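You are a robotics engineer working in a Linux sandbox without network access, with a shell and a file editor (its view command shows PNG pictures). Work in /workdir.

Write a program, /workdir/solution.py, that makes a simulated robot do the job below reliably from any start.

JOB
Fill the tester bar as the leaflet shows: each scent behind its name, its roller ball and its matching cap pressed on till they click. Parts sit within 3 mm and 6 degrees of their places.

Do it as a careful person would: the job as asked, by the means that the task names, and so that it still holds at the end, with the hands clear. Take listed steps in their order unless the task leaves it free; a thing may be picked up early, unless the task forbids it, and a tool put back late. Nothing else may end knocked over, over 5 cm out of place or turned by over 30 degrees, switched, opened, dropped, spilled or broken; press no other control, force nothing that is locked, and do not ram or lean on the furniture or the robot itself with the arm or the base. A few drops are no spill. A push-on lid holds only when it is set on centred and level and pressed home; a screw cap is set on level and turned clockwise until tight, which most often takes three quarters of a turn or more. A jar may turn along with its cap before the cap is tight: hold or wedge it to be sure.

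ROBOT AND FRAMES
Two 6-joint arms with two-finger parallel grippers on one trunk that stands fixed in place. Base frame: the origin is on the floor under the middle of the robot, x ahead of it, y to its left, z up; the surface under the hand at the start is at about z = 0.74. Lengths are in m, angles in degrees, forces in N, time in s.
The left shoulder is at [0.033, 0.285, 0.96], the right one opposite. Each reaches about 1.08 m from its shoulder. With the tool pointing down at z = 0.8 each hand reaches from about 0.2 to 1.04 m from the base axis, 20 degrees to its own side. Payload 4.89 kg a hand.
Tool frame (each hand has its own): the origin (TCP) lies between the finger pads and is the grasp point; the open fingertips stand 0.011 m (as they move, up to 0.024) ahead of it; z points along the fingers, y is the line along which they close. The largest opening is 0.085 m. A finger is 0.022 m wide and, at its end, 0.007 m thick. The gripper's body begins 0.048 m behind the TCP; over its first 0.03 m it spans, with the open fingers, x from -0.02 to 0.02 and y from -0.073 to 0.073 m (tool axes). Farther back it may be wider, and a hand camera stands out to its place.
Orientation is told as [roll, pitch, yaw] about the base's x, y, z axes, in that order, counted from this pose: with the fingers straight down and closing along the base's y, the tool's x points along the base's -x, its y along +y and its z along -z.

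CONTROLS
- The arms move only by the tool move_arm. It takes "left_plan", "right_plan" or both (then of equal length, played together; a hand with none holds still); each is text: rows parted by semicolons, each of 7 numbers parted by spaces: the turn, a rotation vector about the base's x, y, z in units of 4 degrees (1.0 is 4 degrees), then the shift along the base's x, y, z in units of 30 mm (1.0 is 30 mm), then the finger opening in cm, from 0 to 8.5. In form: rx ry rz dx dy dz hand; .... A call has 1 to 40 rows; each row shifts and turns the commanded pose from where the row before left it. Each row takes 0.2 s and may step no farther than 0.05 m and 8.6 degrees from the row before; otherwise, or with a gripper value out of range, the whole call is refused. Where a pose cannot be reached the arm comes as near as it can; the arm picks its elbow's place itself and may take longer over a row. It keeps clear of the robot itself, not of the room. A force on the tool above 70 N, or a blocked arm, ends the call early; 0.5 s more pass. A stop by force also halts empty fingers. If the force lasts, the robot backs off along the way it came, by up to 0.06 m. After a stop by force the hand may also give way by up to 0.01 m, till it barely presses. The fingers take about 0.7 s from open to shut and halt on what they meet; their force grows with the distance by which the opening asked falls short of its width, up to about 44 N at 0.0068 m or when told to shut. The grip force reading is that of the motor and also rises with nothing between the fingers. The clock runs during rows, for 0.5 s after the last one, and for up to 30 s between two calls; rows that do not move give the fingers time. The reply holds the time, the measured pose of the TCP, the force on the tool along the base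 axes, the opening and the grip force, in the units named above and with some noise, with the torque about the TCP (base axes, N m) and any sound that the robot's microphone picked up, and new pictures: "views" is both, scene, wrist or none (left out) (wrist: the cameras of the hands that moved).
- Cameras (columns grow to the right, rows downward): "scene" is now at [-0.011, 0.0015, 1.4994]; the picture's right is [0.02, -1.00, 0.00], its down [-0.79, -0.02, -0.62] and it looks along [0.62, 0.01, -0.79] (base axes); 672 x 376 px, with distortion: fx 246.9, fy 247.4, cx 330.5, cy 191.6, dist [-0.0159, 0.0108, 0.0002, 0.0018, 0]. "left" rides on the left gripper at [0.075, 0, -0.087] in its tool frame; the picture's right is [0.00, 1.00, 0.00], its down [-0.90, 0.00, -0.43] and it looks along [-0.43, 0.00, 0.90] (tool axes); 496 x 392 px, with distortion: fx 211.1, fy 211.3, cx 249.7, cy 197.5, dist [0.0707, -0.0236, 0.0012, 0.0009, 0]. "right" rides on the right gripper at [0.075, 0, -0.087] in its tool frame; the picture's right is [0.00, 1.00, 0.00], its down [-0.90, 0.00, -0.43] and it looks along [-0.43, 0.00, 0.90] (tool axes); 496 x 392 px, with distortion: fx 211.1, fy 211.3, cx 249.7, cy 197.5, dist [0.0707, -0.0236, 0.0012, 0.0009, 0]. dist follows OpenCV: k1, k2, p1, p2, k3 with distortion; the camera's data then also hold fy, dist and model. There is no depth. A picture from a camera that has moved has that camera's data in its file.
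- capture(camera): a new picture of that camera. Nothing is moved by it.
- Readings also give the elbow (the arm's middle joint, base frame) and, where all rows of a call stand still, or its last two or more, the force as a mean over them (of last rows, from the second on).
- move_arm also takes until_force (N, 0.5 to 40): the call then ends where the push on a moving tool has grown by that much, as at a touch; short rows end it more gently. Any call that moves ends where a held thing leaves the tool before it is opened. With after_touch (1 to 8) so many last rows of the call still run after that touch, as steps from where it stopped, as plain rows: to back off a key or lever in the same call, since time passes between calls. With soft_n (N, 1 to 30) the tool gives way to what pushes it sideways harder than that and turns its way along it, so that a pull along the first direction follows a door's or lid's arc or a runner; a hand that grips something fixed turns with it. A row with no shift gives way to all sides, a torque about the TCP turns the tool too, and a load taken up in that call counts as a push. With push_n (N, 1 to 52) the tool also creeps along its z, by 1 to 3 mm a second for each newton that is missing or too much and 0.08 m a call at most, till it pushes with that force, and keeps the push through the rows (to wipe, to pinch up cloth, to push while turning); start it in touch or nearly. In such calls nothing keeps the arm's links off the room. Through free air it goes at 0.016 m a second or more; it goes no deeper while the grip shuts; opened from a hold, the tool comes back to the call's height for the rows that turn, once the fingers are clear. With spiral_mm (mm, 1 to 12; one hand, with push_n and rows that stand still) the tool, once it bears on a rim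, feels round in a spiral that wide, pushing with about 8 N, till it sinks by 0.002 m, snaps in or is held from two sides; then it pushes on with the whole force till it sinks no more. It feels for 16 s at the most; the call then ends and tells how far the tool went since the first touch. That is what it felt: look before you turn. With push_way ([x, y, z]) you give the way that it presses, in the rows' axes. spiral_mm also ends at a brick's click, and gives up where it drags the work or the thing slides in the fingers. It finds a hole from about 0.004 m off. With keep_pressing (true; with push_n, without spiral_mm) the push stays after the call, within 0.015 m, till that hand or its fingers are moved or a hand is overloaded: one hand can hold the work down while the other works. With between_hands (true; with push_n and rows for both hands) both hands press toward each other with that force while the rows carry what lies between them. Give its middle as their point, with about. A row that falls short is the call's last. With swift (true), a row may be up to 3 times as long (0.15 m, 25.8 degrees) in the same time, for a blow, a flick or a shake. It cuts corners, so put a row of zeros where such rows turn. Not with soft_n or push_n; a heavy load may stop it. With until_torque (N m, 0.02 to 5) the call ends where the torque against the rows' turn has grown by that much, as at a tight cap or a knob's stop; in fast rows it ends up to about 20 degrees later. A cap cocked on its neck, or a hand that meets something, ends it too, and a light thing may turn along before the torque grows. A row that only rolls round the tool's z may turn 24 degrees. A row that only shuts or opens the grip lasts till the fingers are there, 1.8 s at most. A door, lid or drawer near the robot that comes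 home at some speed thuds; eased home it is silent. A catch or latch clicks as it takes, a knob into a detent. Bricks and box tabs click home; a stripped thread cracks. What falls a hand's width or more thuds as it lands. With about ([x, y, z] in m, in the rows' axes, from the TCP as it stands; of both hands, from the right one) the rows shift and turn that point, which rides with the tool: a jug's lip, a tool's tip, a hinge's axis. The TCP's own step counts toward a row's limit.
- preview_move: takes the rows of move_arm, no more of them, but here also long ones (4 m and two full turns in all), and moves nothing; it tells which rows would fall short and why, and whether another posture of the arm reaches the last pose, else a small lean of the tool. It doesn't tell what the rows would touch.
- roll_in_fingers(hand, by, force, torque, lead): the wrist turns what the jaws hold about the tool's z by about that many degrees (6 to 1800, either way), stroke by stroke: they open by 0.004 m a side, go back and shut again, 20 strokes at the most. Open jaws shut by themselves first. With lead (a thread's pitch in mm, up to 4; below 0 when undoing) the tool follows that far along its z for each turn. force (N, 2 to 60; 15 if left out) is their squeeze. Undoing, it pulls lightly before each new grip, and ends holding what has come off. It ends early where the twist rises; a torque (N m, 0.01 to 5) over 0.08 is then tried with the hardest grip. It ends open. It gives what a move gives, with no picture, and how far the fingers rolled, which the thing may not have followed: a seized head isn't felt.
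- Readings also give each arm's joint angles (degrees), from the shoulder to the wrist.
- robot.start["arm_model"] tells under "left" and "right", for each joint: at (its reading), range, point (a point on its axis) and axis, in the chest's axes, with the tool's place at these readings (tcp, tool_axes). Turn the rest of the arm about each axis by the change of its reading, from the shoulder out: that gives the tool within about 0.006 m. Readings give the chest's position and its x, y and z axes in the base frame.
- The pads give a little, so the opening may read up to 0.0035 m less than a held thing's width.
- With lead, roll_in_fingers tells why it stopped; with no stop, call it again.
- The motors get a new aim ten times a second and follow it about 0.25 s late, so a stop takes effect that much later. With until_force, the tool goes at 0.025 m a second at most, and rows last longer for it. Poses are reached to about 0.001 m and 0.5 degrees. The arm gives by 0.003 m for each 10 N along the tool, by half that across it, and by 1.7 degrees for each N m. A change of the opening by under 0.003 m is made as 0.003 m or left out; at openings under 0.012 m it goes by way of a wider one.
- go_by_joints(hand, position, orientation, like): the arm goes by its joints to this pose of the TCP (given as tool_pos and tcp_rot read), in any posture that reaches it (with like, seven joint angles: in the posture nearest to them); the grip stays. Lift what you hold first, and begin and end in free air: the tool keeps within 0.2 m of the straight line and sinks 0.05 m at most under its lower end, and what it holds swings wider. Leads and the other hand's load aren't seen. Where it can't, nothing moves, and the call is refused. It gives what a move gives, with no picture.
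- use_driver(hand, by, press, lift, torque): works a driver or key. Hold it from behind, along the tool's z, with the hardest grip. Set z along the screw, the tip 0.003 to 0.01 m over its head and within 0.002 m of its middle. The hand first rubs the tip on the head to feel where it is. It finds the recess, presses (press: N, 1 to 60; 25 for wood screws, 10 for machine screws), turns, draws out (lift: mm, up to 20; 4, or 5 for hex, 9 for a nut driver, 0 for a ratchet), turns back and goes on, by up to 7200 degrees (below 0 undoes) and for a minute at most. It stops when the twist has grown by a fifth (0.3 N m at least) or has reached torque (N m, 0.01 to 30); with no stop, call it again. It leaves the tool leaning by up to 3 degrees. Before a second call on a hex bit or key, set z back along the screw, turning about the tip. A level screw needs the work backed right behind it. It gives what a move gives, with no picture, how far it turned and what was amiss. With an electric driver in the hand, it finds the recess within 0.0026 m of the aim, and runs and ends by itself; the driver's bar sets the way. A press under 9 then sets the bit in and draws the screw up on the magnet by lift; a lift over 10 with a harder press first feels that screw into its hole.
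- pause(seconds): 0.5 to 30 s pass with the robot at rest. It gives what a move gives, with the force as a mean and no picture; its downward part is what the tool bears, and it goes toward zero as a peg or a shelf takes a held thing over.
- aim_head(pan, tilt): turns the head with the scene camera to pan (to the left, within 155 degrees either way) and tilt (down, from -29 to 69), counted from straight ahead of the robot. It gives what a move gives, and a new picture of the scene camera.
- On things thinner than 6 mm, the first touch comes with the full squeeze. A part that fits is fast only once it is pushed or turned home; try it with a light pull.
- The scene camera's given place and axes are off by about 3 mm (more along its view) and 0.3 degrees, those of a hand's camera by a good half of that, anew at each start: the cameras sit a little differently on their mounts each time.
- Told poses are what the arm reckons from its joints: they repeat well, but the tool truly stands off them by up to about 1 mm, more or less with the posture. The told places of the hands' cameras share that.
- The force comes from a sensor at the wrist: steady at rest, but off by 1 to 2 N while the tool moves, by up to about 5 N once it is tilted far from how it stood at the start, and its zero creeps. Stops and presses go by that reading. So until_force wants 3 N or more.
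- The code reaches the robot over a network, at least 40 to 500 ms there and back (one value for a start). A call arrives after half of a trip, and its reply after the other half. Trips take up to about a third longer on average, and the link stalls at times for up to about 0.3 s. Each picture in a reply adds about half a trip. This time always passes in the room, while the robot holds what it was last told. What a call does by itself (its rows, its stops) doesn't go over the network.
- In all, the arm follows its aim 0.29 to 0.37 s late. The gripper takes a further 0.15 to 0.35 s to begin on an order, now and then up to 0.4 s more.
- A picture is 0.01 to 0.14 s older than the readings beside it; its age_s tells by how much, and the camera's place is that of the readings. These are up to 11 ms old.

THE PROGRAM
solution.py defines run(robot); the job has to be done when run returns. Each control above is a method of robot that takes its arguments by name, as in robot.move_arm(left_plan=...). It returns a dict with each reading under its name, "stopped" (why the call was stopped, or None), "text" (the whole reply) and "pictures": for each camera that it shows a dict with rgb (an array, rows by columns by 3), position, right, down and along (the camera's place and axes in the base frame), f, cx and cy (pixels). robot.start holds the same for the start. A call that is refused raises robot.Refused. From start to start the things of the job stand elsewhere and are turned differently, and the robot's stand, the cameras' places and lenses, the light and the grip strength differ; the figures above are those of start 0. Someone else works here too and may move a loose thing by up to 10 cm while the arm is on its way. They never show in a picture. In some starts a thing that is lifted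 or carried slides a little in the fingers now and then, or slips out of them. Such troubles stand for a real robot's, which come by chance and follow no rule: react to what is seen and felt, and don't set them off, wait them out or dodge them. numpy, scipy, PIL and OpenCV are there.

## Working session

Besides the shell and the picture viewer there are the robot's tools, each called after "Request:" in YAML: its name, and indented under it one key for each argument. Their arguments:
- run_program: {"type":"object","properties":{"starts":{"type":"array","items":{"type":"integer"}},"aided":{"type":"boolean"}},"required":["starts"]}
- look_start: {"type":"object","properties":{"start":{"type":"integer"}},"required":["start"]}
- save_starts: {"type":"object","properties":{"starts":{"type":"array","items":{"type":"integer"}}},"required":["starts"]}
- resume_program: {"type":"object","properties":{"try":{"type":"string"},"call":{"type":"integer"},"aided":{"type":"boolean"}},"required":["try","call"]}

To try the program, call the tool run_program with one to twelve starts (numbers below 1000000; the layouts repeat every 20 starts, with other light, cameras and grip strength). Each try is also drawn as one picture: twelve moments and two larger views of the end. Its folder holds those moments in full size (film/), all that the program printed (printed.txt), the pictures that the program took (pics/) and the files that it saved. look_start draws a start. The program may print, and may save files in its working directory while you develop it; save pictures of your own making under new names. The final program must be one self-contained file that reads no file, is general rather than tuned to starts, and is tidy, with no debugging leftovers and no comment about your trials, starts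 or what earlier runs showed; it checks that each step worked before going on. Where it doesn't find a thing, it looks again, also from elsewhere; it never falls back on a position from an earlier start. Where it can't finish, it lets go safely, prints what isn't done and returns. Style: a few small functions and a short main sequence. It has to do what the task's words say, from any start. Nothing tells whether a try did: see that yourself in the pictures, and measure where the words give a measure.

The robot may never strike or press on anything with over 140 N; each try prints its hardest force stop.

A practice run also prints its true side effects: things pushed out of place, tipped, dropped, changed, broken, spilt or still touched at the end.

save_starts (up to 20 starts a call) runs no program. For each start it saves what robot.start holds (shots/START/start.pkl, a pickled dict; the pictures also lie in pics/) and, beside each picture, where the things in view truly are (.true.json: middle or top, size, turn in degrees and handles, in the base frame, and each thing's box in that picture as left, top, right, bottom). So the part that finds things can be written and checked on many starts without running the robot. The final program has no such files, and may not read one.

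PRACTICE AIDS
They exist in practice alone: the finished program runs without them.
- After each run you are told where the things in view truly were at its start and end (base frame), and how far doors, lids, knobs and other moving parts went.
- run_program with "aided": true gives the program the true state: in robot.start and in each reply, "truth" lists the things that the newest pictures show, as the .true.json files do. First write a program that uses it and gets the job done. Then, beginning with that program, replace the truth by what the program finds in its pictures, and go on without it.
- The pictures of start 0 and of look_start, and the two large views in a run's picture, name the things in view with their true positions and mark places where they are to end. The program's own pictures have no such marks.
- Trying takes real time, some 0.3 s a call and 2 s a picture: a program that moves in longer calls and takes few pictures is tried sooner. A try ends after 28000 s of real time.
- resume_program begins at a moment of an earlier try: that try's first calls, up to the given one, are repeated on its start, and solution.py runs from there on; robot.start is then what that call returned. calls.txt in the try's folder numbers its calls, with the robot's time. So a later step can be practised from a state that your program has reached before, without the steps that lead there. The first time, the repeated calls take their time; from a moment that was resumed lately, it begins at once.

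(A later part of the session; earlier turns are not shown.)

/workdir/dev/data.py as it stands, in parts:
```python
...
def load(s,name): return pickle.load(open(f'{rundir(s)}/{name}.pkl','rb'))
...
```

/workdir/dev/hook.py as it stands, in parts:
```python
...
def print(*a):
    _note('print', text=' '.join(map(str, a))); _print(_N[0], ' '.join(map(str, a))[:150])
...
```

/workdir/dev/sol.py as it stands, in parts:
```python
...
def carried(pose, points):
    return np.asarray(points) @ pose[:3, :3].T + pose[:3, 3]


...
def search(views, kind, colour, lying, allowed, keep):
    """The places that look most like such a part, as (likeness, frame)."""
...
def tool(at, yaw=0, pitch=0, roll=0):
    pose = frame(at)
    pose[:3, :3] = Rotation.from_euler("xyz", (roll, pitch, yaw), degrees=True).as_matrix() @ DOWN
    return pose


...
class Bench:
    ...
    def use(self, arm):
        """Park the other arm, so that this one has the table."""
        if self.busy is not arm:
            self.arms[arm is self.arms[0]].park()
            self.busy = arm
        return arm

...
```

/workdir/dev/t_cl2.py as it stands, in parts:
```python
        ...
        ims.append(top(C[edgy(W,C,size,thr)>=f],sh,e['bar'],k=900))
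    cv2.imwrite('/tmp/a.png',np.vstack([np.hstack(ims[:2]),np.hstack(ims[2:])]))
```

```bash
cd /workdir/dev; python3 - <<'E'
import pickle,re,collections
from sol import *
import cv2
R=pickle.load(open('../runs/010_start0/prev.pkl','rb'))+pickle.load(open('../runs/010_start4/prev.pkl','rb'))
im=np.full((700,1300,3),255,np.uint8);F=[]
for side,x,y,z,yaw,pitch,t,_ in R:
    sg=1 if side=='left' else -1;P=tool((x,y,z),yaw,pitch);w=carried(P,(0,0,-.242))*(1,sg,1)
    why=re.search(r'\(row \d+: ([^;(]*)',t);why=why.group(1) if why else 'ok'
    col={'ok':(180,180,180)}.get(why,(0,0,255) if 'other arm' in why else (255,0,0) if 'body' in why else (0,160,0) if 'joint' in why else (255,0,255))
    cv2.circle(im,(int((.72-w[1])*900),int((.72-w[0])*900)),4,col,-1);F.append((why,w[0],w[1],pitch,yaw*sg,z))
for x in np.arange(0,.8,.1): cv2.putText(im,'%.1f'%x,(0,int((.72-x)*900)),0,.5,0);cv2.line(im,(30,int((.72-x)*900)),(1300,int((.72-x)*900)),(220,220,220))
for y in np.arange(-.7,.8,.1): cv2.putText(im,'%.1f'%y,(int((.72-y)*900)-12,690),0,.5,0)
cv2.imwrite('/tmp/a.png',im);print(collections.Counter(f[0] for f in F))
for f in sorted(F,key=lambda f:-f[1]):
    if f[0]!='ok' and f[1]>.27: print(f[0],np.round(f[1:],2))
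E
```

```text
Counter({'ok': 826, 'joint 3 at its end ': 79, 'the arm would meet the other arm': 52, "the arm would meet the robot's body": 37, 'joint 6 at its end ': 6})
joint 3 at its end  [  0.62  -0.57  50.   -25.77   0.96]
joint 3 at its end  [  0.62  -0.38  50.   -28.01   0.96]
joint 3 at its end  [ 0.61 -0.3  30.   20.3   0.78]
joint 3 at its end  [ 0.6  -0.35 30.   27.22  0.96]
joint 3 at its end  [ 0.59 -0.36 50.   32.67  0.96]
joint 3 at its end  [  0.57  -0.41  50.   -52.48   0.96]
joint 3 at its end  [  0.57  -0.37  50.   -52.3    0.96]
joint 3 at its end  [  0.56  -0.64  50.   -62.8    0.96]
joint 3 at its end  [ 0.56 -0.42 30.   -9.7   0.96]
joint 3 at its end  [  0.56  -0.32 -40.   116.34   0.96]
joint 3 at its end  [ 0.56 -0.43 30.   12.01  0.78]
joint 3 at its end  [  0.55  -0.37  15.   -30.46   0.78]
joint 3 at its end  [ 0.55 -0.4  15.    5.41  0.78]
joint 3 at its end  [   0.54   -0.35  -30.   -160.5     0.78]
joint 3 at its end  [ 0.54 -0.4  15.   28.73  0.78]
joint 3 at its end  [  0.54  -0.46  50.   -33.21   0.96]
joint 6 at its end  [   0.54    0.57  -40.   -146.44    0.78]
joint 3 at its end  [  0.53  -0.6   50.   -54.3    0.78]
joint 3 at its end  [  0.53  -0.43  50.   -61.36   0.78]
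joint 6 at its end  [   0.53    0.46  -15.   -168.7     0.96]
joint 3 at its end  [   0.53   -0.36  -30.   -146.05    0.96]
joint 3 at its end  [   0.53   -0.41  -15.   -163.89    0.96]
joint 3 at its end  [  0.51  -0.42  50.   -13.33   0.96]
joint 3 at its end  [  0.5   -0.4  -15.   -99.59   0.78]
joint 3 at its end  [   0.49   -0.43  -30.   -161.39    0.96]
joint 3 at its end  [  0.49  -0.49  30.   -39.35   0.96]
joint 3 at its end  [ 0.49 -0.49  0.   57.83  0.96]
joint 3 at its end  [ 0.49 -0.4   0.   69.3   0.96]
joint 3 at its end  [  0.48  -0.42  15.   -43.6    0.78]
joint 3 at its end  [ 0.48 -0.38  0.   68.16  0.96]
joint 3 at its end  [  0.48  -0.46  50.   -85.3    0.78]
joint 3 at its end  [  0.48  -0.37 -40.   117.31   0.96]
joint 3 at its end  [ 0.48 -0.42 30.   20.27  0.78]
joint 3 at its end  [  0.47  -0.35  50.   -15.6    0.78]
joint 3 at its end  [  0.47  -0.64 -40.    80.88   0.78]
joint 3 at its end  [  0.47  -0.44   0.   118.63   0.96]
joint 3 at its end  [ 0.47 -0.4   0.   14.67  0.78]
joint 3 at its end  [  0.46  -0.62 -30.    81.79   0.96]
joint 3 at its end  [  0.46  -0.54  15.   -79.08   0.78]
joint 3 at its end  [   0.46   -0.46    0.   -154.58    0.78]
joint 3 at its end  [   0.46   -0.4     0.   -163.8     0.78]
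joint 3 at its end  [  0.46  -0.48 -15.    48.14   0.78]
joint 3 at its end  [ 0.45 -0.5   0.    1.51  0.78]
joint 3 at its end  [  0.45  -0.46 -30.    86.59   0.96]
joint 3 at its end  [  0.45  -0.52 -15.    51.73   0.96]
joint 3 at its end  [  0.45  -0.54  50.   -57.83   0.78]
joint 3 at its end  [  0.45  -0.51  50.   -10.78   0.96]
joint 3 at its end  [  0.44  -0.51 -40.    80.32   0.78]
joint 3 at its end  [  0.44  -0.59 -30.   110.85   0.96]
joint 3 at its end  [  0.44  -0.44 -15.    74.51   0.78]
joint 3 at its end  [ 0.44 -0.44 30.   -8.75  0.78]
joint 3 at its end  [  0.43  -0.43 -40.   101.3    0.78]
joint 3 at its end  [  0.43  -0.39  50.   -82.51   0.96]
joint 3 at its end  [  0.43  -0.44  15.   -97.81   0.96]
joint 3 at its end  [   0.43   -0.49   50.   -100.15    0.96]
the arm would meet the other arm [  0.42  -0.4  -30.   -53.99   0.78]
joint 3 at its end  [  0.42  -0.49  30.   -77.15   0.96]
the arm would meet the other arm [   0.42   -0.39    0.   -104.94    0.78]
the arm would meet the other arm [  0.42  -0.39   0.   -86.65   0.78]
joint 3 at its end  [   0.42   -0.44    0.   -117.23    0.96]
joint 3 at its end  [  0.41  -0.43 -15.    88.9    0.96]
joint 3 at its end  [ 0.41 -0.41  0.   26.92  0.78]
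joint 3 at its end  [ 0.41 -0.49  0.   12.99  0.78]
joint 3 at its end  [  0.41  -0.59  50.   -79.74   0.78]
joint 3 at its end  [  0.4   -0.53  50.   -57.69   0.78]
joint 3 at its end  [  0.4   -0.42   0.   -29.15   0.78]
joint 3 at its end  [  0.4   -0.46   0.   106.73   0.78]
joint 3 at its end  [ 0.39 -0.46  0.   84.85  0.96]
joint 6 at its end  [   0.38    0.51  -15.   -159.83    0.96]
joint 3 at its end  [   0.38   -0.5    50.   -114.43    0.96]
the arm would meet the other arm [  0.38  -0.43   0.   -58.67   0.78]
joint 3 at its end  [ 0.37 -0.43 15.   64.84  0.96]
joint 3 at its end  [  0.37  -0.44  30.   -99.88   0.78]
the arm would meet the other arm [   0.36   -0.48    0.   -142.3     0.96]
the arm would meet the other arm [  0.36  -0.46   0.   -48.31   0.96]
joint 3 at its end  [   0.36   -0.44   30.   -158.47    0.96]
joint 3 at its end  [  0.36  -0.42 -30.    92.19   0.78]
the arm would meet the other arm [  0.35  -0.45 -15.   -33.24   0.96]
joint 3 at its end  [  0.35  -0.45  30.   -75.89   0.78]
joint 3 at its end  [  0.34  -0.56  15.   -98.37   0.96]
joint 3 at its end  [  0.34  -0.42 -40.   114.05   0.96]
the arm would meet the other arm [  0.34  -0.48   0.   -44.46   0.96]
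the arm would meet the other arm [   0.34   -0.43    0.   -154.68    0.96]
the arm would meet the other arm [  0.34  -0.46 -15.   -10.66   0.96]
the arm would meet the other arm [   0.33   -0.5     0.   -134.79    0.96]
the arm would meet the other arm [ 0.33 -0.41  0.   -5.68  0.78]
the arm would meet the other arm [   0.33   -0.42    0.   -157.26    0.78]
joint 3 at its end  [   0.33   -0.57   30.   -110.03    0.96]
the arm would meet the other arm [  0.32  -0.42   0.   110.84   0.96]
the arm would meet the other arm [  0.32  -0.49 -15.    67.42   0.78]
the arm would meet the other arm [  0.32  -0.42   0.   -76.62   0.78]
the arm would meet the robot's body [ 0.32  0.38 15.   36.39  0.78]
the arm would meet the other arm [  0.32  -0.45 -15.   -26.91   0.78]
joint 3 at its end  [   0.31   -0.44   30.   -114.99    0.78]
the arm would meet the other arm [  0.31  -0.5  -15.   101.51   0.96]
joint 3 at its end  [  0.31  -0.54 -30.    41.12   0.96]
the arm would meet the robot's body [  0.31   0.34   0.   -83.5    0.78]
the arm would meet the robot's body [ 0.3   0.37  0.   -7.99  0.78]
the arm would meet the other arm [ 0.3  -0.26  0.   15.76  0.78]
the arm would meet the other arm [  0.3   -0.49   0.   -76.52   0.78]
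joint 3 at its end  [  0.3   -0.48  50.   -77.53   0.78]
the arm would meet the other arm [  0.3   -0.34   0.   -11.13   0.78]
the arm would meet the other arm [  0.29  -0.42 -15.   -78.6    0.78]
joint 6 at its end  [   0.29    0.46    0.   -145.77    0.78]
the arm would meet the other arm [  0.29  -0.35  30.   -70.04   0.96]
joint 6 at its end  [   0.29    0.45   15.   -167.92    0.78]
joint 3 at its end  [  0.29  -0.62 -40.    98.72   0.96]
joint 3 at its end  [  0.29  -0.47  30.   -79.18   0.78]
joint 6 at its end  [   0.29    0.47    0.   -135.66    0.78]
the arm would meet the other arm [ 0.28 -0.45  0.   12.11  0.78]
the arm would meet the other arm [  0.28  -0.32   0.   -69.83   0.78]
the arm would meet the other arm [  0.28  -0.22 -40.   -95.97   0.96]
the arm would meet the robot's body [  0.28   0.27   0.   -11.09   0.78]
the arm would meet the robot's body [  0.28   0.31 -40.    99.84   0.78]
the arm would meet the robot's body [   0.27    0.38    0.   -131.92    0.78]
the arm would meet the other arm [  0.27  -0.49   0.   -35.54   0.78]
the arm would meet the robot's body [  0.27   0.29 -15.   -61.27   0.78]
```

View /tmp/a.png

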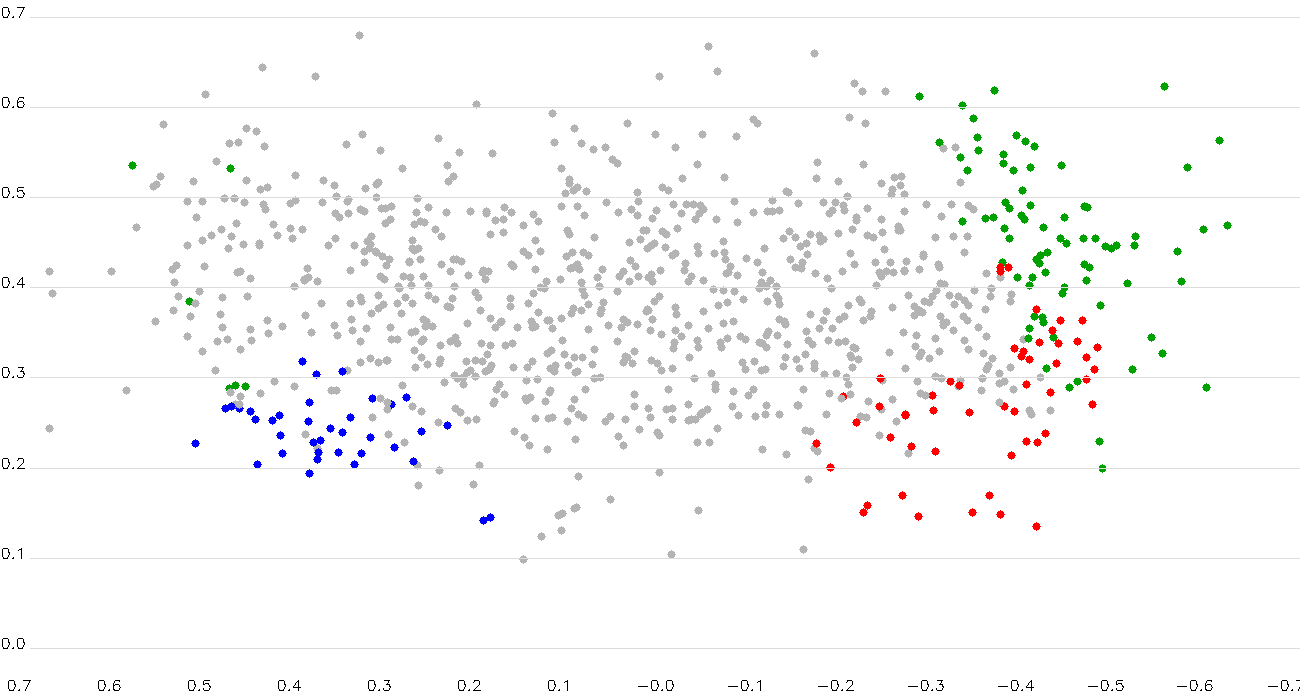

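```bash
cd /workdir/dev; cat build.sh; wc -l p1.py p2.py p3.py p4.py hook.py; cat p1.py p2.py
```

```text
#!/bin/bash
cd /workdir/dev
cat p1.py p2.py p3.py p4.py > sol.py
if [ "$1" = final ]; then cp sol.py ../solution.py; else cat sol.py ${1:-hook.py} > ../solution.py; fi
python3 -c "import sol" && wc -l sol.py
  261 p1.py
  141 p2.py
  114 p3.py
  368 p4.py
   43 hook.py
  927 total
"""Fill a scent tester bar: bottles, roller balls, caps, blotter cup and header card."""
import itertools
from dataclasses import dataclass

import cv2
import numpy as np
from numpy.linalg import inv, norm
from scipy.optimize import least_squares
from scipy.spatial import cKDTree
from scipy.spatial.transform import Rotation

TABLE = 0.74
BAR_TOP = TABLE + 0.034
# A colour is a hue and the spread allowed about it, in degrees; the scents run from left to right.
SCENTS = dict(peony=(324, 32), rose=(358, 30), fern=(120, 60), lilac=(264, 42), lagoon=(216, 42), honey=(47, 26))
TAN, CRIMSON, PALE = (26, 28), (354, 36), None
UP = np.array([0.0, 0.0, 1.0])


# ---------------------------------------------------------------- geometry

def frame(at=(0, 0, 0), turn=(0, 0, 0)):
    """A 4x4 frame from a place and a rotation vector in degrees."""
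    result = np.eye(4)
    result[:3, :3] = Rotation.from_rotvec(turn, degrees=True).as_matrix()
    result[:3, 3] = at
    return result


def shifted(pose, shift, turn=(0, 0, 0)):
    """The pose turned about its own origin and shifted, both in base axes."""
    result = frame(turn=turn) @ pose
    result[:3, 3] = pose[:3, 3] + shift
    return result


def carried(pose, points):
    return np.asarray(points) @ pose[:3, :3].T + pose[:3, 3]


def unit(vector):
    return vector / norm(vector)


def heading(vector):
    return np.degrees(np.arctan2(vector[1], vector[0]))


def rings(*circles, count=32):
    """Points on circles (radius, height) about the z axis."""
    angle = np.linspace(0, 2 * np.pi, count, endpoint=False)
    return np.array([(r * np.cos(a), r * np.sin(a), z) for r, z in circles for a in angle])


def lattice(xs, ys, zs):
    return np.array(list(itertools.product(xs, ys, zs)), float)


# ---------------------------------------------------------------- pictures

class View:
    """A white-balanced picture with its camera."""

    def __init__(self, picture, mount=np.eye(4)):
        told = np.eye(4)
        told[:3] = np.transpose([picture[k] for k in ("right", "down", "along", "position")])
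        self.pose = told @ mount
        self.lens = np.array([[picture["f"], 0, picture["cx"]],
                              [0, picture["fy"], picture["cy"]], [0, 0, 1]])
        self.dist = np.array(picture["dist"], float)
        rgb = np.float32(picture["rgb"])
        light = rgb.sum(2)
        self.rgb = rgb / np.median(rgb[light >= np.percentile(light, 70)], axis=0)
        self.grey = self.rgb.mean(2)
        dark = np.uint8(cv2.blur(self.rgb.max(2), (3, 3)) < 0.27)
        _, regions = cv2.connectedComponents(cv2.morphologyEx(dark, cv2.MORPH_OPEN, np.ones((5, 5))))
        hand = np.isin(regions, regions[-3]) & (regions > 0)
        self.clear = np.float32(cv2.dilate(np.uint8(hand), np.ones((5, 5))) == 0)
        self.keys, self.masks = {}, {}

    def project(self, points, pose=None):
        pose = self.pose if pose is None else pose
        local = (points - pose[:3, 3]) @ pose[:3, :3]
        x, y = np.moveaxis(np.clip(local[..., :2] / np.maximum(local[..., 2:], 1e-3), -1.9, 1.9), -1, 0)
        k1, k2, p1, p2 = self.dist[:4]
        r = x * x + y * y
        gain = 1 + np.minimum(r, 3.5) * (k1 + k2 * np.minimum(r, 3.5))
        bent = np.stack([x * gain + 2 * p1 * x * y + p2 * (r + 2 * x * x),
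                         y * gain + 2 * p2 * x * y + p1 * (r + 2 * y * y)], -1)
        return bent * self.lens.diagonal()[:2] + self.lens[:2, 2]

    def at_height(self, pixels, z):
        """Where the rays through these pixels meet a level plane."""
        flat = cv2.undistortPoints(np.float64(pixels).reshape(-1, 1, 2), self.lens, self.dist)[:, 0]
        rays = np.c_[flat, np.ones(len(flat))] @ self.pose[:3, :3].T
        return self.pose[:3, 3] + rays * ((z - self.pose[2, 3]) / np.minimum(rays[:, 2:], -1e-3))

    def key(self, colour):
        """An image that is high where the picture has this colour; PALE means small light spots."""
        if colour not in self.keys and colour is PALE:
            filled = cv2.morphologyEx(self.grey, cv2.MORPH_CLOSE, np.ones((3, 3)))
            self.keys[colour] = cv2.morphologyEx(filled, cv2.MORPH_TOPHAT, np.ones((25, 25)))
        elif colour not in self.keys:
            own = cv2.cvtColor(np.float32([[[colour[0], 1, 1]]]), cv2.COLOR_HSV2RGB)[0, 0]
            own = unit(own - own.mean())
            other = abs(self.rgb @ np.cross(own, unit(np.ones(3))))
            self.keys[colour] = np.float32(self.rgb @ own - other / np.tan(np.radians(colour[1])))
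        return self.keys[colour]

    def mask(self, colour):
        if colour not in self.masks:
            self.masks[colour] = cv2.blur(self.key(colour), (3, 3)) > 0.04 + 0.05 * self.grey
        return self.masks[colour]

    def overlap(self, colour, coloured, whole):
        """How well a body's coloured part matches a patch, from 0 to 1; None if it is out of sight."""
        outlines = [self.project(points) for points in (coloured, whole)]
        pad = int(max(2, 0.2 * np.ptp(outlines[0], axis=0).min()))
        low, high = np.int32(outlines[1].min(0)) - pad, np.int32(outlines[1].max(0)) + pad + 2
        if (low < 0).any() or (high > self.grey.shape[::-1]).any():
            return None
        inside, body = (cv2.fillConvexPoly(np.zeros((high - low)[::-1], np.uint8),
                                           cv2.convexHull(np.int32((pixels - low) * 16)), 1, shift=4)
                        for pixels in outlines)
        window = np.s_[low[1]:high[1], low[0]:high[0]]
        clear, patch = self.clear[window], self.mask(colour)[window]
        around = (cv2.dilate(body, np.ones((2 * pad + 1,) * 2)) - body) * clear
        if (inside * clear).sum() < 0.7 * inside.sum():
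            return None
        return (inside * clear * patch).sum() / (inside * clear + around * patch).sum()

    def blobs(self, colour, z):
        """The middles of the patches of this colour, taken to lie at height z."""
        _, _, stats, middles = cv2.connectedComponentsWithStats(np.uint8(self.mask(colour)))
        middles = middles[1:][stats[1:, cv2.CC_STAT_AREA] >= 12]
        return self.at_height(middles, z) if len(middles) else np.zeros((0, 3))


def sample(image, pixels):
    pixels = np.float32(pixels)
    return cv2.remap(image, pixels[..., 0], pixels[..., 1], cv2.INTER_LINEAR)


def find_edges(view, colour, points, reach):
    """Match the outline of a convex body to the picture: points, normals, edge places, weights."""
    pixels = view.project(points)
    hull = cv2.convexHull(np.float32(pixels), returnPoints=False).ravel()
    first, second = hull, np.roll(hull, -1)
    sides = pixels[second] - pixels[first]
    length = norm(sides, axis=1) + 1e-9
    along = np.arange(0.5, length.sum(), max(1.5, length.sum() / 150))
    side = np.searchsorted(np.cumsum(length), along)
    share = ((np.cumsum(length)[side] - along) / length[side])[:, None]
    rim = points[first[side]] * share + points[second[side]] * (1 - share)
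    normal = sides[side, ::-1] * (1, -1) / length[side, None]
    steps = np.arange(-reach - 1, reach + 1.1, 0.5)
    probes = view.project(rim)[:, None] + normal[:, None] * steps[:, None]
    profile = sample(view.key(colour), probes)
    fall = profile[:, :-2] - profile[:, 2:]
    peak = np.argmax(fall[:, 1:-1] * np.exp(-0.5 * (steps[2:-2] / reach) ** 2), axis=1) + 1
    mass = np.maximum(fall - 0.5 * fall[np.arange(len(peak)), peak, None], 0)
    mass *= abs(steps[1:-1] - steps[peak + 1, None]) <= 1.5
    offset = mass @ steps[1:-1] / (mass.sum(1) + 1e-9)
    weight = np.clip(fall[np.arange(len(peak)), peak] / 0.08, 0, 1) * (sample(view.clear, probes).min(1) > 0.99)
    return rim, normal, (view.project(rim) * normal).sum(1) + offset, weight


def fit(views, bodies, pose, slack, mount_slack=None, reaches=(4, 3, 2, 2)):
    """Move a pose, by about its slack (mm, degrees), till its bodies' outlines meet the pictures' edges.

    With mount_slack the camera's place on its mount is fitted as well.
    Returns the pose, the share of the outline that met an edge, and the mount.
    """
    slack = np.r_[slack, np.zeros(6) if mount_slack is None else mount_slack, 0.5]
    free = slack > 0

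    def unpack(values):
        full = np.zeros(13)
        full[free] = values * slack[free]
        return shifted(pose, full[:3] / 1000, full[3:6]), frame(full[6:9] / 1000, full[9:12])

    def misses(values):
        now, mount = unpack(values)
        blur = values[-1] * slack[-1]
        return np.concatenate([(view.project(carried(now, rim), view.pose @ mount) * normal).sum(1) - place + blur
                               for view, rim, normal, place, _ in edges])

    values = np.zeros(free.sum())
    for reach in reaches:
        now, mount = unpack(values)
        edges = []
        for view in views:
            placed, view.pose = view.pose, view.pose @ mount
            found = [find_edges(view, colour, carried(now, points), reach) for colour, points in bodies]
            view.pose = placed
            rim, normal, place, weight = map(np.concatenate, zip(*found))
            edges.append((view, carried(inv(now), rim), normal, place, weight))
        weight = np.concatenate([edge[-1] for edge in edges])
        for _ in range(3):
            miss = misses(values)
            trust = weight / (1 + (miss / (0.3 * reach)) ** 2)
            slope = np.transpose([(misses(values + step) - miss) / 0.01 for step in 0.01 * np.eye(len(values))])
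            values = values - np.linalg.solve((slope.T * trust) @ slope + np.eye(len(values)),
                                              slope.T @ (trust * miss) + values)
    now, mount = unpack(values)
    return now, (weight * (abs(misses(values)) < 1)).sum() / max((weight > 0).sum(), 20), mount


# ---------------------------------------------------------------- the bar
# Its frame lies in the middle of its top: x toward the back, y to the left.

SOCKETS = {scent: np.array([-0.004, 0.132 - 0.044 * i, -0.024]) for i, scent in enumerate(SCENTS)}
LABELS = [(SCENTS[scent], lattice((-0.043, -0.021), socket[1] + np.array([-0.019, 0.019]), [0]))
          for scent, socket in SOCKETS.items()]


def spot_bar(view):
    """The rough frame of the bar from its row of coloured names, or None."""
    names = np.array([points.mean(0) for _, points in LABELS])
    blobs = [view.blobs(colour, BAR_TOP) for colour, _ in LABELS]
    best, best_score = None, 3.0
    for i, j in itertools.combinations(range(len(names)), 2):
        for a, b in itertools.product(blobs[i], blobs[j]):
            if abs(norm(a - b) / norm(names[i] - names[j]) - 1) < 0.1:
                pose = frame(turn=UP * (heading(a - b) - 90))
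                pose[:3, 3] = (a + b) / 2 - carried(pose, (names[i] + names[j]) / 2)
                score = sum(np.exp(-(norm(found - name, axis=1).min() / 0.012) ** 2)
                            for found, name in zip(blobs, carried(pose, names)) if len(found))
                if score > best_score:
                    best, best_score = pose, score
    return best


def stereo(a, b):
    """Points on the things that two neighbouring views both show."""
    base, focal = b.pose[:3, 3] - a.pose[:3, 3], 240.0
    ahead = unit(np.cross(base, np.cross((0.15, 0, -1), base)))
    u, v = np.mgrid[-300:300, -260:260].transpose(0, 2, 1) / focal
    rays = u[..., None] * unit(base) + v[..., None] * np.cross(ahead, unit(base)) + ahead
    maps = [view.project(view.pose[:3, 3] + rays) for view in (a, b)]
    images = [np.uint8(np.clip(sample(cv2.GaussianBlur(view.rgb, (0, 0), 0.7), pixels) * 170, 0, 255))
              for view, pixels in zip((a, b), maps)]
    matcher = cv2.StereoSGBM_create(16, 64, 5, P1=600, P2=2400, disp12MaxDiff=1, uniquenessRatio=15,
                                    speckleWindowSize=60, speckleRange=1, mode=cv2.STEREO_SGBM_MODE_HH)
    shift = matcher.compute(*images) / 16
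    textured = abs(cv2.Sobel(images[0].mean(2), cv2.CV_64F, 1, 0)) > 24
    good = (shift > 17) & textured & (cv2.erode(sample(a.clear, maps[0]), np.ones((7, 7))) > 0.99)
    points = a.pose[:3, 3] + rays[good] * (focal * norm(base) / shift[good])[:, None]
    return thinned(points[points[:, 2] > TABLE + 0.009], 0.003)


def thinned(points, cell):
    return points[np.unique(np.round(points / cell), axis=0, return_index=True)[1]]


def relief(views):
    """The points above the table on which at least two pairs of views agree."""
    clouds = [stereo(a, b) for a, b in zip(views[::2], views[1::2])]
    points = np.vstack(clouds)
    votes = sum(cKDTree(cloud).query(points, distance_upper_bound=0.005)[0] < 1 for cloud in clouds if len(cloud))
    return thinned(points[votes >= 2], 0.003)


# ---------------------------------------------------------------- the parts
# A part's frame lies in the middle of its foot, with z toward its top.

@dataclass(eq=False)
class Kind:
    name: str
    radius: float
    height: float
    band: tuple             # the coloured stretch of its height
    hold: float             # the height at which the pads take it
    entry: float            # the height over its seat at which it can first touch
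    short: float            # how far short of its seat it may stop and still be in
    likeness: float         # the least likeness that counts as seeing it
    foot: float = TABLE
    clicks: bool = False

    def __post_init__(self):
        self.coloured = rings(*((self.radius, z) for z in self.band))
        self.whole = rings((self.radius, 0), (self.radius, self.height))
        self.shell = rings(*itertools.product((0, self.radius), np.linspace(0, self.height, 8)), count=16)


BOTTLE = Kind("bottle", 0.0100, 0.066, (0.022, 0.050), 0.050, 0.024, 0.009, 0.50)
ROLLER = Kind("roller ball", 0.0065, 0.023, (0.0085, 0.0175), 0.018, 0.008, 0.004, 0.55, TABLE + 0.006, True)
CAP = Kind("cap", 0.0108, 0.032, (0, 0.032), 0.024, 0.025, 0.005, 0.60, clicks=True)
CUP = Kind("blotter cup", 0.0168, 0.089, (0, 0.056), 0.040, 0.024, 0.009, 0.40)
CARD = Kind("header card", 0.0015, 0.130, (0.122, 0.130), 0.115, 0.024, 0.009, 0.45, TABLE + 0.004)
CARD.shell = lattice([0], np.linspace(-0.085, 0.085, 29), np.linspace(0, CARD.height, 22))
ARC = np.linspace(0, np.pi, 9)
SCALLOPS = [(CRIMSON, np.c_[np.full(9, -CARD.radius), y + 0.007 * np.cos(ARC), CARD.height - 0.008 * np.sin(ARC)])
            for y in (np.arange(12) - 5.5) * 0.17 / 12]
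KINDS = [BOTTLE, ROLLER, CAP, CUP, CARD]


@dataclass(eq=False)
class Part:
    name: str
    kind: Kind
    colour: tuple
    seat: np.ndarray        # where its foot belongs, in the bar's frame
    below: "Part" = None    # the part that has to be in first
    pose: np.ndarray = None
    done: bool = False
    tries: int = 0

    @property
    def lying(self):
        return self.pose is not None and abs(self.pose[2, 2]) < 0.5

    @property
    def middle(self):
        return carried(self.pose, (0, 0, self.kind.height / 2))


def list_parts():
    parts = []
    for scent, socket in SOCKETS.items():
        bottle = Part(f"{scent} bottle", BOTTLE, SCENTS[scent], socket)
        roller = Part(f"{scent} roller ball", ROLLER, PALE, socket + UP * 0.058, bottle)
        parts += [bottle, roller, Part(f"{scent} cap", CAP, SCENTS[scent], socket + UP * 0.056, roller)]
    return parts + [Part(CUP.name, CUP, TAN, np.array([0.0015, -0.1335, -0.024])),
                    Part(CARD.name, CARD, CRIMSON, np.array([0.0355, 0.022, -0.024]))]


def overlaps(views, kind, colour, pose):
    coloured, whole = carried(pose, kind.coloured), carried(pose, kind.whole)
    return np.array([view.overlap(colour, coloured, whole) for view in views], float)


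def likeness(views, kind, colour, pose):
    """The overlap with the pictures in the better half of the views that show the place."""
    seen = overlaps(views, kind, colour, pose)
    seen = np.sort(seen[seen >= 0])[::-1]
    count = max(min(2, len(views)), (len(seen) + 1) // 2)
    return seen[:count].sum() / count


def resting(kind, middle, toward=None):
    """The frame of a part that stands, or lies with its top toward a heading, with its colour's middle there."""
    pose = frame() if toward is None else frame(turn=UP * toward) @ frame(turn=(0, 90, 0))
    pose[:3, 3] = middle - carried(pose, kind.coloured.mean(0))
    return pose


def search(views, kind, colour, lying, allowed, keep):
    """The places that look most like such a part, as (likeness, frame)."""
    z = TABLE + kind.radius if lying else kind.foot + np.mean(kind.band)
    spots = thinned(np.vstack([view.blobs(colour, z) for view in views]), 0.006)
    guesses = [resting(kind, spot, toward) for spot in spots if allowed(spot)
               for toward in ((0, 45, 90, 135) if lying else (None,))]
    scores = [likeness(views, kind, colour, pose) for pose in guesses]
    middle, found = kind.coloured.mean(0), []
    for score, pose in sorted(zip(scores, guesses), key=lambda item: -item[0]):
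        if len(found) == keep or score < 0.3:
            break
        if all(norm(carried(pose, middle) - carried(other, middle)) > 0.015 for _, other in found):
            good = list(itertools.compress(views, overlaps(views, kind, colour, pose) > 0.5 * score))
            pose, _, _ = fit(good, [(colour, kind.coloured)], pose, (5, 5, 0.5, 0, 0, 20 * lying))
            found.append((likeness(views, kind, colour, pose), pose))
    return found


def spot_card(views):
    """The rough frame of the header card, with x toward its back, from its crimson top edge; or None."""
    xs, ys, height = np.arange(0.25, 1.05, 0.002), np.arange(-0.55, 0.55, 0.002), CARD.height - 0.003
    grid = lattice(xs, ys, [CARD.foot + height]).reshape(len(xs), len(ys), 3)
    votes = np.minimum(sum(sample(np.float32(view.mask(CRIMSON)), view.project(grid)) for view in views) / 4, 1)
    patch = np.moveaxis(np.mgrid[-55:56, -55:56, :1][..., 0], 0, -1) * 0.002
    best, best_score = None, 0.45
    for turn in range(-70, 71, 2):
        across, along, _ = np.moveaxis(abs(carried(frame(turn=-UP * turn), patch)), -1, 0)
        line, beyond = (across < 0.003) & (along < 0.085), (across < 0.003) & (abs(along - 0.095) < 0.01)
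        score = cv2.filter2D(votes, -1, (np.float32(line) - beyond) / line.sum())
        if score.max() > best_score:
            best, best_score = frame(grid.reshape(-1, 3)[score.argmax()] - UP * height, UP * turn), score.max()
    return best


def refit(views, part):
    """Correct a part's frame by these views, and tell whether they show it there."""
    kind = part.kind
    if kind is CARD:
        views = [view for view in views if carried(inv(part.pose), view.pose[:3, 3])[0] < -0.05]
        part.pose, score, _ = fit(views, SCALLOPS, part.pose, (3, 3, 0.3, 0, 0, 2))
    else:
        slack = (4, 4, 2 if kind is BOTTLE else 0.1, 0, 0, 15 * part.lying)
        part.pose, _, _ = fit(views, [(part.colour, kind.coloured)], part.pose, slack, reaches=(6, 4, 3, 2, 2))
        score = likeness(views[-1:], kind, part.colour, part.pose)
    return score > kind.likeness


def end_shade(view, part):
    """How bright the middle of a lying part's nearer end is against its side."""
    kind = part.kind
    top = carried(inv(part.pose), view.pose[:3, 3])[2] > 0
    end = carried(part.pose, rings((0.002, kind.height * top), (0.005, kind.height * top), count=8))
    side = carried(part.pose, lattice([0], [0], np.linspace(0.2, 0.8, 9) * kind.height)) + UP * kind.radius
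    end, side = (np.median(sample(view.rgb.max(2), view.project(points)[None])) for points in (end, side))
    return end / side
```

```bash
cd /workdir/dev; cat p3.py hook.py
```

```text
# ---------------------------------------------------------------- the arms

WIDE = 0.085
TIPS = 0.023                # how far the fingertips stand ahead of the TCP
TRAVEL = TABLE + 0.215      # the height of the TCP at which a hand and its load clear the table's things
DOWN = np.diag([-1.0, 1.0, -1.0])
STILL = np.zeros(3)


class Setback(Exception):
    """A step that did not work out."""


def tool(at, yaw=0, pitch=0, roll=0):
    pose = frame(at)
    pose[:3, :3] = Rotation.from_euler("xyz", (roll, pitch, yaw), degrees=True).as_matrix() @ DOWN
    return pose


def angles(pose):
    """The roll, pitch and yaw of a pose of the tool."""
    return Rotation.from_matrix(pose[:3, :3] @ DOWN).as_euler("xyz", degrees=True)


def raised(pose, z=TRAVEL):
    return shifted(pose, UP * max(0, z - pose[2, 3]))


def clearance(points, pose, opening):
    """How far the hand keeps from the nearest few of these points; below zero it meets them."""
    points = points[points[:, 2] > carried(pose, [(-0.011, 0, TIPS), (0.011, 0, TIPS)])[:, 2].min() + 0.002]
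    x, y, z = carried(inv(pose), points).T
    boxes = [(-0.011, 0.011, opening / 2 + 0.007, TIPS), (-0.011, 0.011, opening / 2 + 0.013, 0.016),
             (-0.02, 0.02, opening / 2 + 0.03, -0.018), (-0.02, 0.02, opening / 2 + 0.042, -0.03),
             (-0.02, 0.02, 0.066, -0.05), (-0.056, 0.1, 0.045, -0.081)]
    beyond = np.array([(np.maximum(low - x, x - high), abs(y) - side, z - end) for low, high, side, end in boxes])
    gaps = (norm(np.maximum(beyond, 0), axis=1) + np.minimum(beyond.max(1), 0)).min(0)
    return np.partition(np.r_[gaps, 1, 1, 1], 2)[2]


class Arm:
    def __init__(self, robot, side):
        self.robot, self.side, self.sign = robot, side, 1 if side == "left" else -1
        self.mount, self.opening, self.clicks = np.eye(4), WIDE, 0
        self.read(robot.start)

    def read(self, reply):
        self.pose = tool(reply[f"{self.side}_tool_pos"], *reply[f"{self.side}_tcp_rot"][::-1])
        self.width = reply[f"{self.side}_gripper_width"]
        self.push = reply[f"{self.side}_ft_force"][2]
        self.clicks += "snap" in str(reply.get("heard"))

    def look(self):
        return View(self.robot.capture(camera=self.side)["pictures"][self.side], self.mount)

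    def reaches(self, pose):
        """Whether the arm is neither stretched, folded nor wound up at this pose."""
        wrist = carried(pose, (0, 0, -0.242)) - (0.06, 0.42 * self.sign, 0.96)
        out = np.sqrt(max(wrist[:2] @ wrist[:2] - 0.133 ** 2, 0))
        lean = np.arctan2(pose[:2, 2] @ unit(wrist[:2]), -pose[2, 2])
        span = np.hypot(out - 0.1 * np.cos(lean), wrist[2] - 0.1 * np.sin(lean))
        return 0.25 < span < 0.805 and -170 < self.sign * angles(pose)[2] < 121

    def play(self, rows, **options):
        """Run rows of (turn, shift), and tell whether they ended at a touch that was asked for."""
        for first in range(0, len(rows), 40):
            plan = ";".join(" ".join(f"{value:.4f}" for value in (*turn / 4, *shift / 0.03, self.opening * 100))
                            for turn, shift in rows[first:first + 40])
            reply = self.robot.move_arm(**{f"{self.side}_plan": plan}, views="none", **options)
            self.read(reply)
            if reply["stopped"] and "as much as was asked" not in reply["stopped"]:
                raise Setback(reply["stopped"])
            if reply["stopped"]:
                return True
        return False

    def move(self, goal):
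        for tolerance in (1, 2, 3):
            start, end, shift = angles(self.pose), angles(goal), goal[:3, 3] - self.pose[:3, 3]
            if norm(shift) < 0.001 * tolerance and abs(end - start).max() < 0.5 * tolerance:
                return
            count = int(max(norm(shift) / 0.04, abs(end - start).sum() / 8)) + 1
            way = Rotation.from_euler("xyz", np.linspace(start, end, count + 1), degrees=True)
            self.play([(turn, shift / count) for turn in (way[1:] * way[:-1].inv()).as_rotvec(degrees=True)])
        if norm(goal[:3, 3] - self.pose[:3, 3]) > 0.005:
            raise Setback(f"the {self.side} arm falls short")

    def travel(self, goal, z=TRAVEL):
        """Go up, across and down."""
        for pose in (raised(self.pose, z), raised(goal, z), goal):
            self.move(pose)

    def settle(self, goal, point):
        """Bring a point that rides with the tool exactly over where the goal pose has it."""
        self.move(goal)
        for _ in range(5):
            miss = carried(goal, point) - carried(self.pose, point)
            if norm(miss[:2]) < 0.0003:
                return
            self.play([(STILL, 0.7 * miss)])

    def lower(self, depth, force, step=0.002):
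        """Go straight down till the tool bears with that force, and tell whether it does."""
        count = int(abs(depth) / step) + 1
        return self.play([(STILL, -UP * depth / count)] * count, until_force=force)

    def grip(self, opening):
        self.opening = opening
        self.play([(STILL, STILL)])

    def park(self):
        self.travel(tool((0.45, 0.5 * self.sign, 1.05)))


# ---- dev hook
import pickle as _pk, functools as _ft, time as _time
_LOG, _N = [], [0]
def _note(tag, **k):
    _LOG.append(dict(tag=tag, call=_N[0], **k))
class _Spy:
    def __init__(s, r): s.r, s.start, s.Refused = r, r.start, r.Refused
    def __getattr__(s, name):
        def call(**k):
            d = getattr(s.r, name)(**k); _N[0] += 1
            _note('call', name=name, args={a: b for a, b in k.items() if 'plan' not in a}, side='left' if 'left_plan' in k or k.get('camera') == 'left' else 'right',
                  d={a: b for a, b in d.items() if a not in ('pictures', 'text', 'arm_model')})
            return d
        return call
def _wrap(owner, name, after):
    f = owner[name] if isinstance(owner, dict) else getattr(owner, name)
    def g(*a, **k):
        t = _time.process_time(); n = _N[0]
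        r = f(*a, **k); _note(name, first=n, cpu=_time.process_time() - t, **after(r, *a, **k)); return r
    owner.__setitem__(name, g) if isinstance(owner, dict) else setattr(owner, name, g)
_G = globals()
_wrap(Bench, 'calibrate', lambda r, b, arm: dict(side=arm.side, mount=arm.mount, bar=b.bar))
_wrap(Bench, 'survey', lambda r, b: dict(bar=b.bar, clutter=np.float32(b.clutter), parts={p.name: p.pose for p in b.parts if not p.done}))
_wrap(Bench, 'sight_bar', lambda r, b, v: dict(ok=r, bar=b.bar))
_wrap(_G, 'refit', lambda r, v, p: dict(ok=r, part=p.name, pose=p.pose, n=len(v)))
_wrap(_G, 'plan', lambda r, b, p, *a: dict(part=p.name, side=r[0].side, grasp=p.pose @ r[1].pose, release=r[2] @ r[1].pose, width=r[1].width,
      gaps=[min(clearance(q, pose, r[1].opening) for q in b.obstacles(p)) for pose in (p.pose @ r[1].pose, r[2] @ r[1].pose)]))
_wrap(_G, 'pick', lambda r, a, p, g: dict(part=p.name, held=r))
_wrap(_G, 'insert', lambda r, a, p, h, g: dict(part=p.name, ok=r, goal=g, pose=a.pose @ h))
_wrap(_G, 'press', lambda r, a, p, c: dict(part=p.name, push=a.push))
_wrap(_G, 'end_shade', lambda r, v, p: dict(part=p.name, shade=r))
_wrap(_G, 'fit_in', lambda r, b, p: dict(part=p.name))
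_print, _run = print, run
def print(*a):
    _note('print', text=' '.join(map(str, a))); _print(_N[0], ' '.join(map(str, a))[:150])
def run(robot):
    try:
        _note('start', d={a: b for a, b in robot.start.items() if a not in ('pictures', 'text', 'arm_model')})
        _run(_Spy(robot))
    finally:
        _pk.dump(_LOG, open('log.pkl', 'wb'))
```

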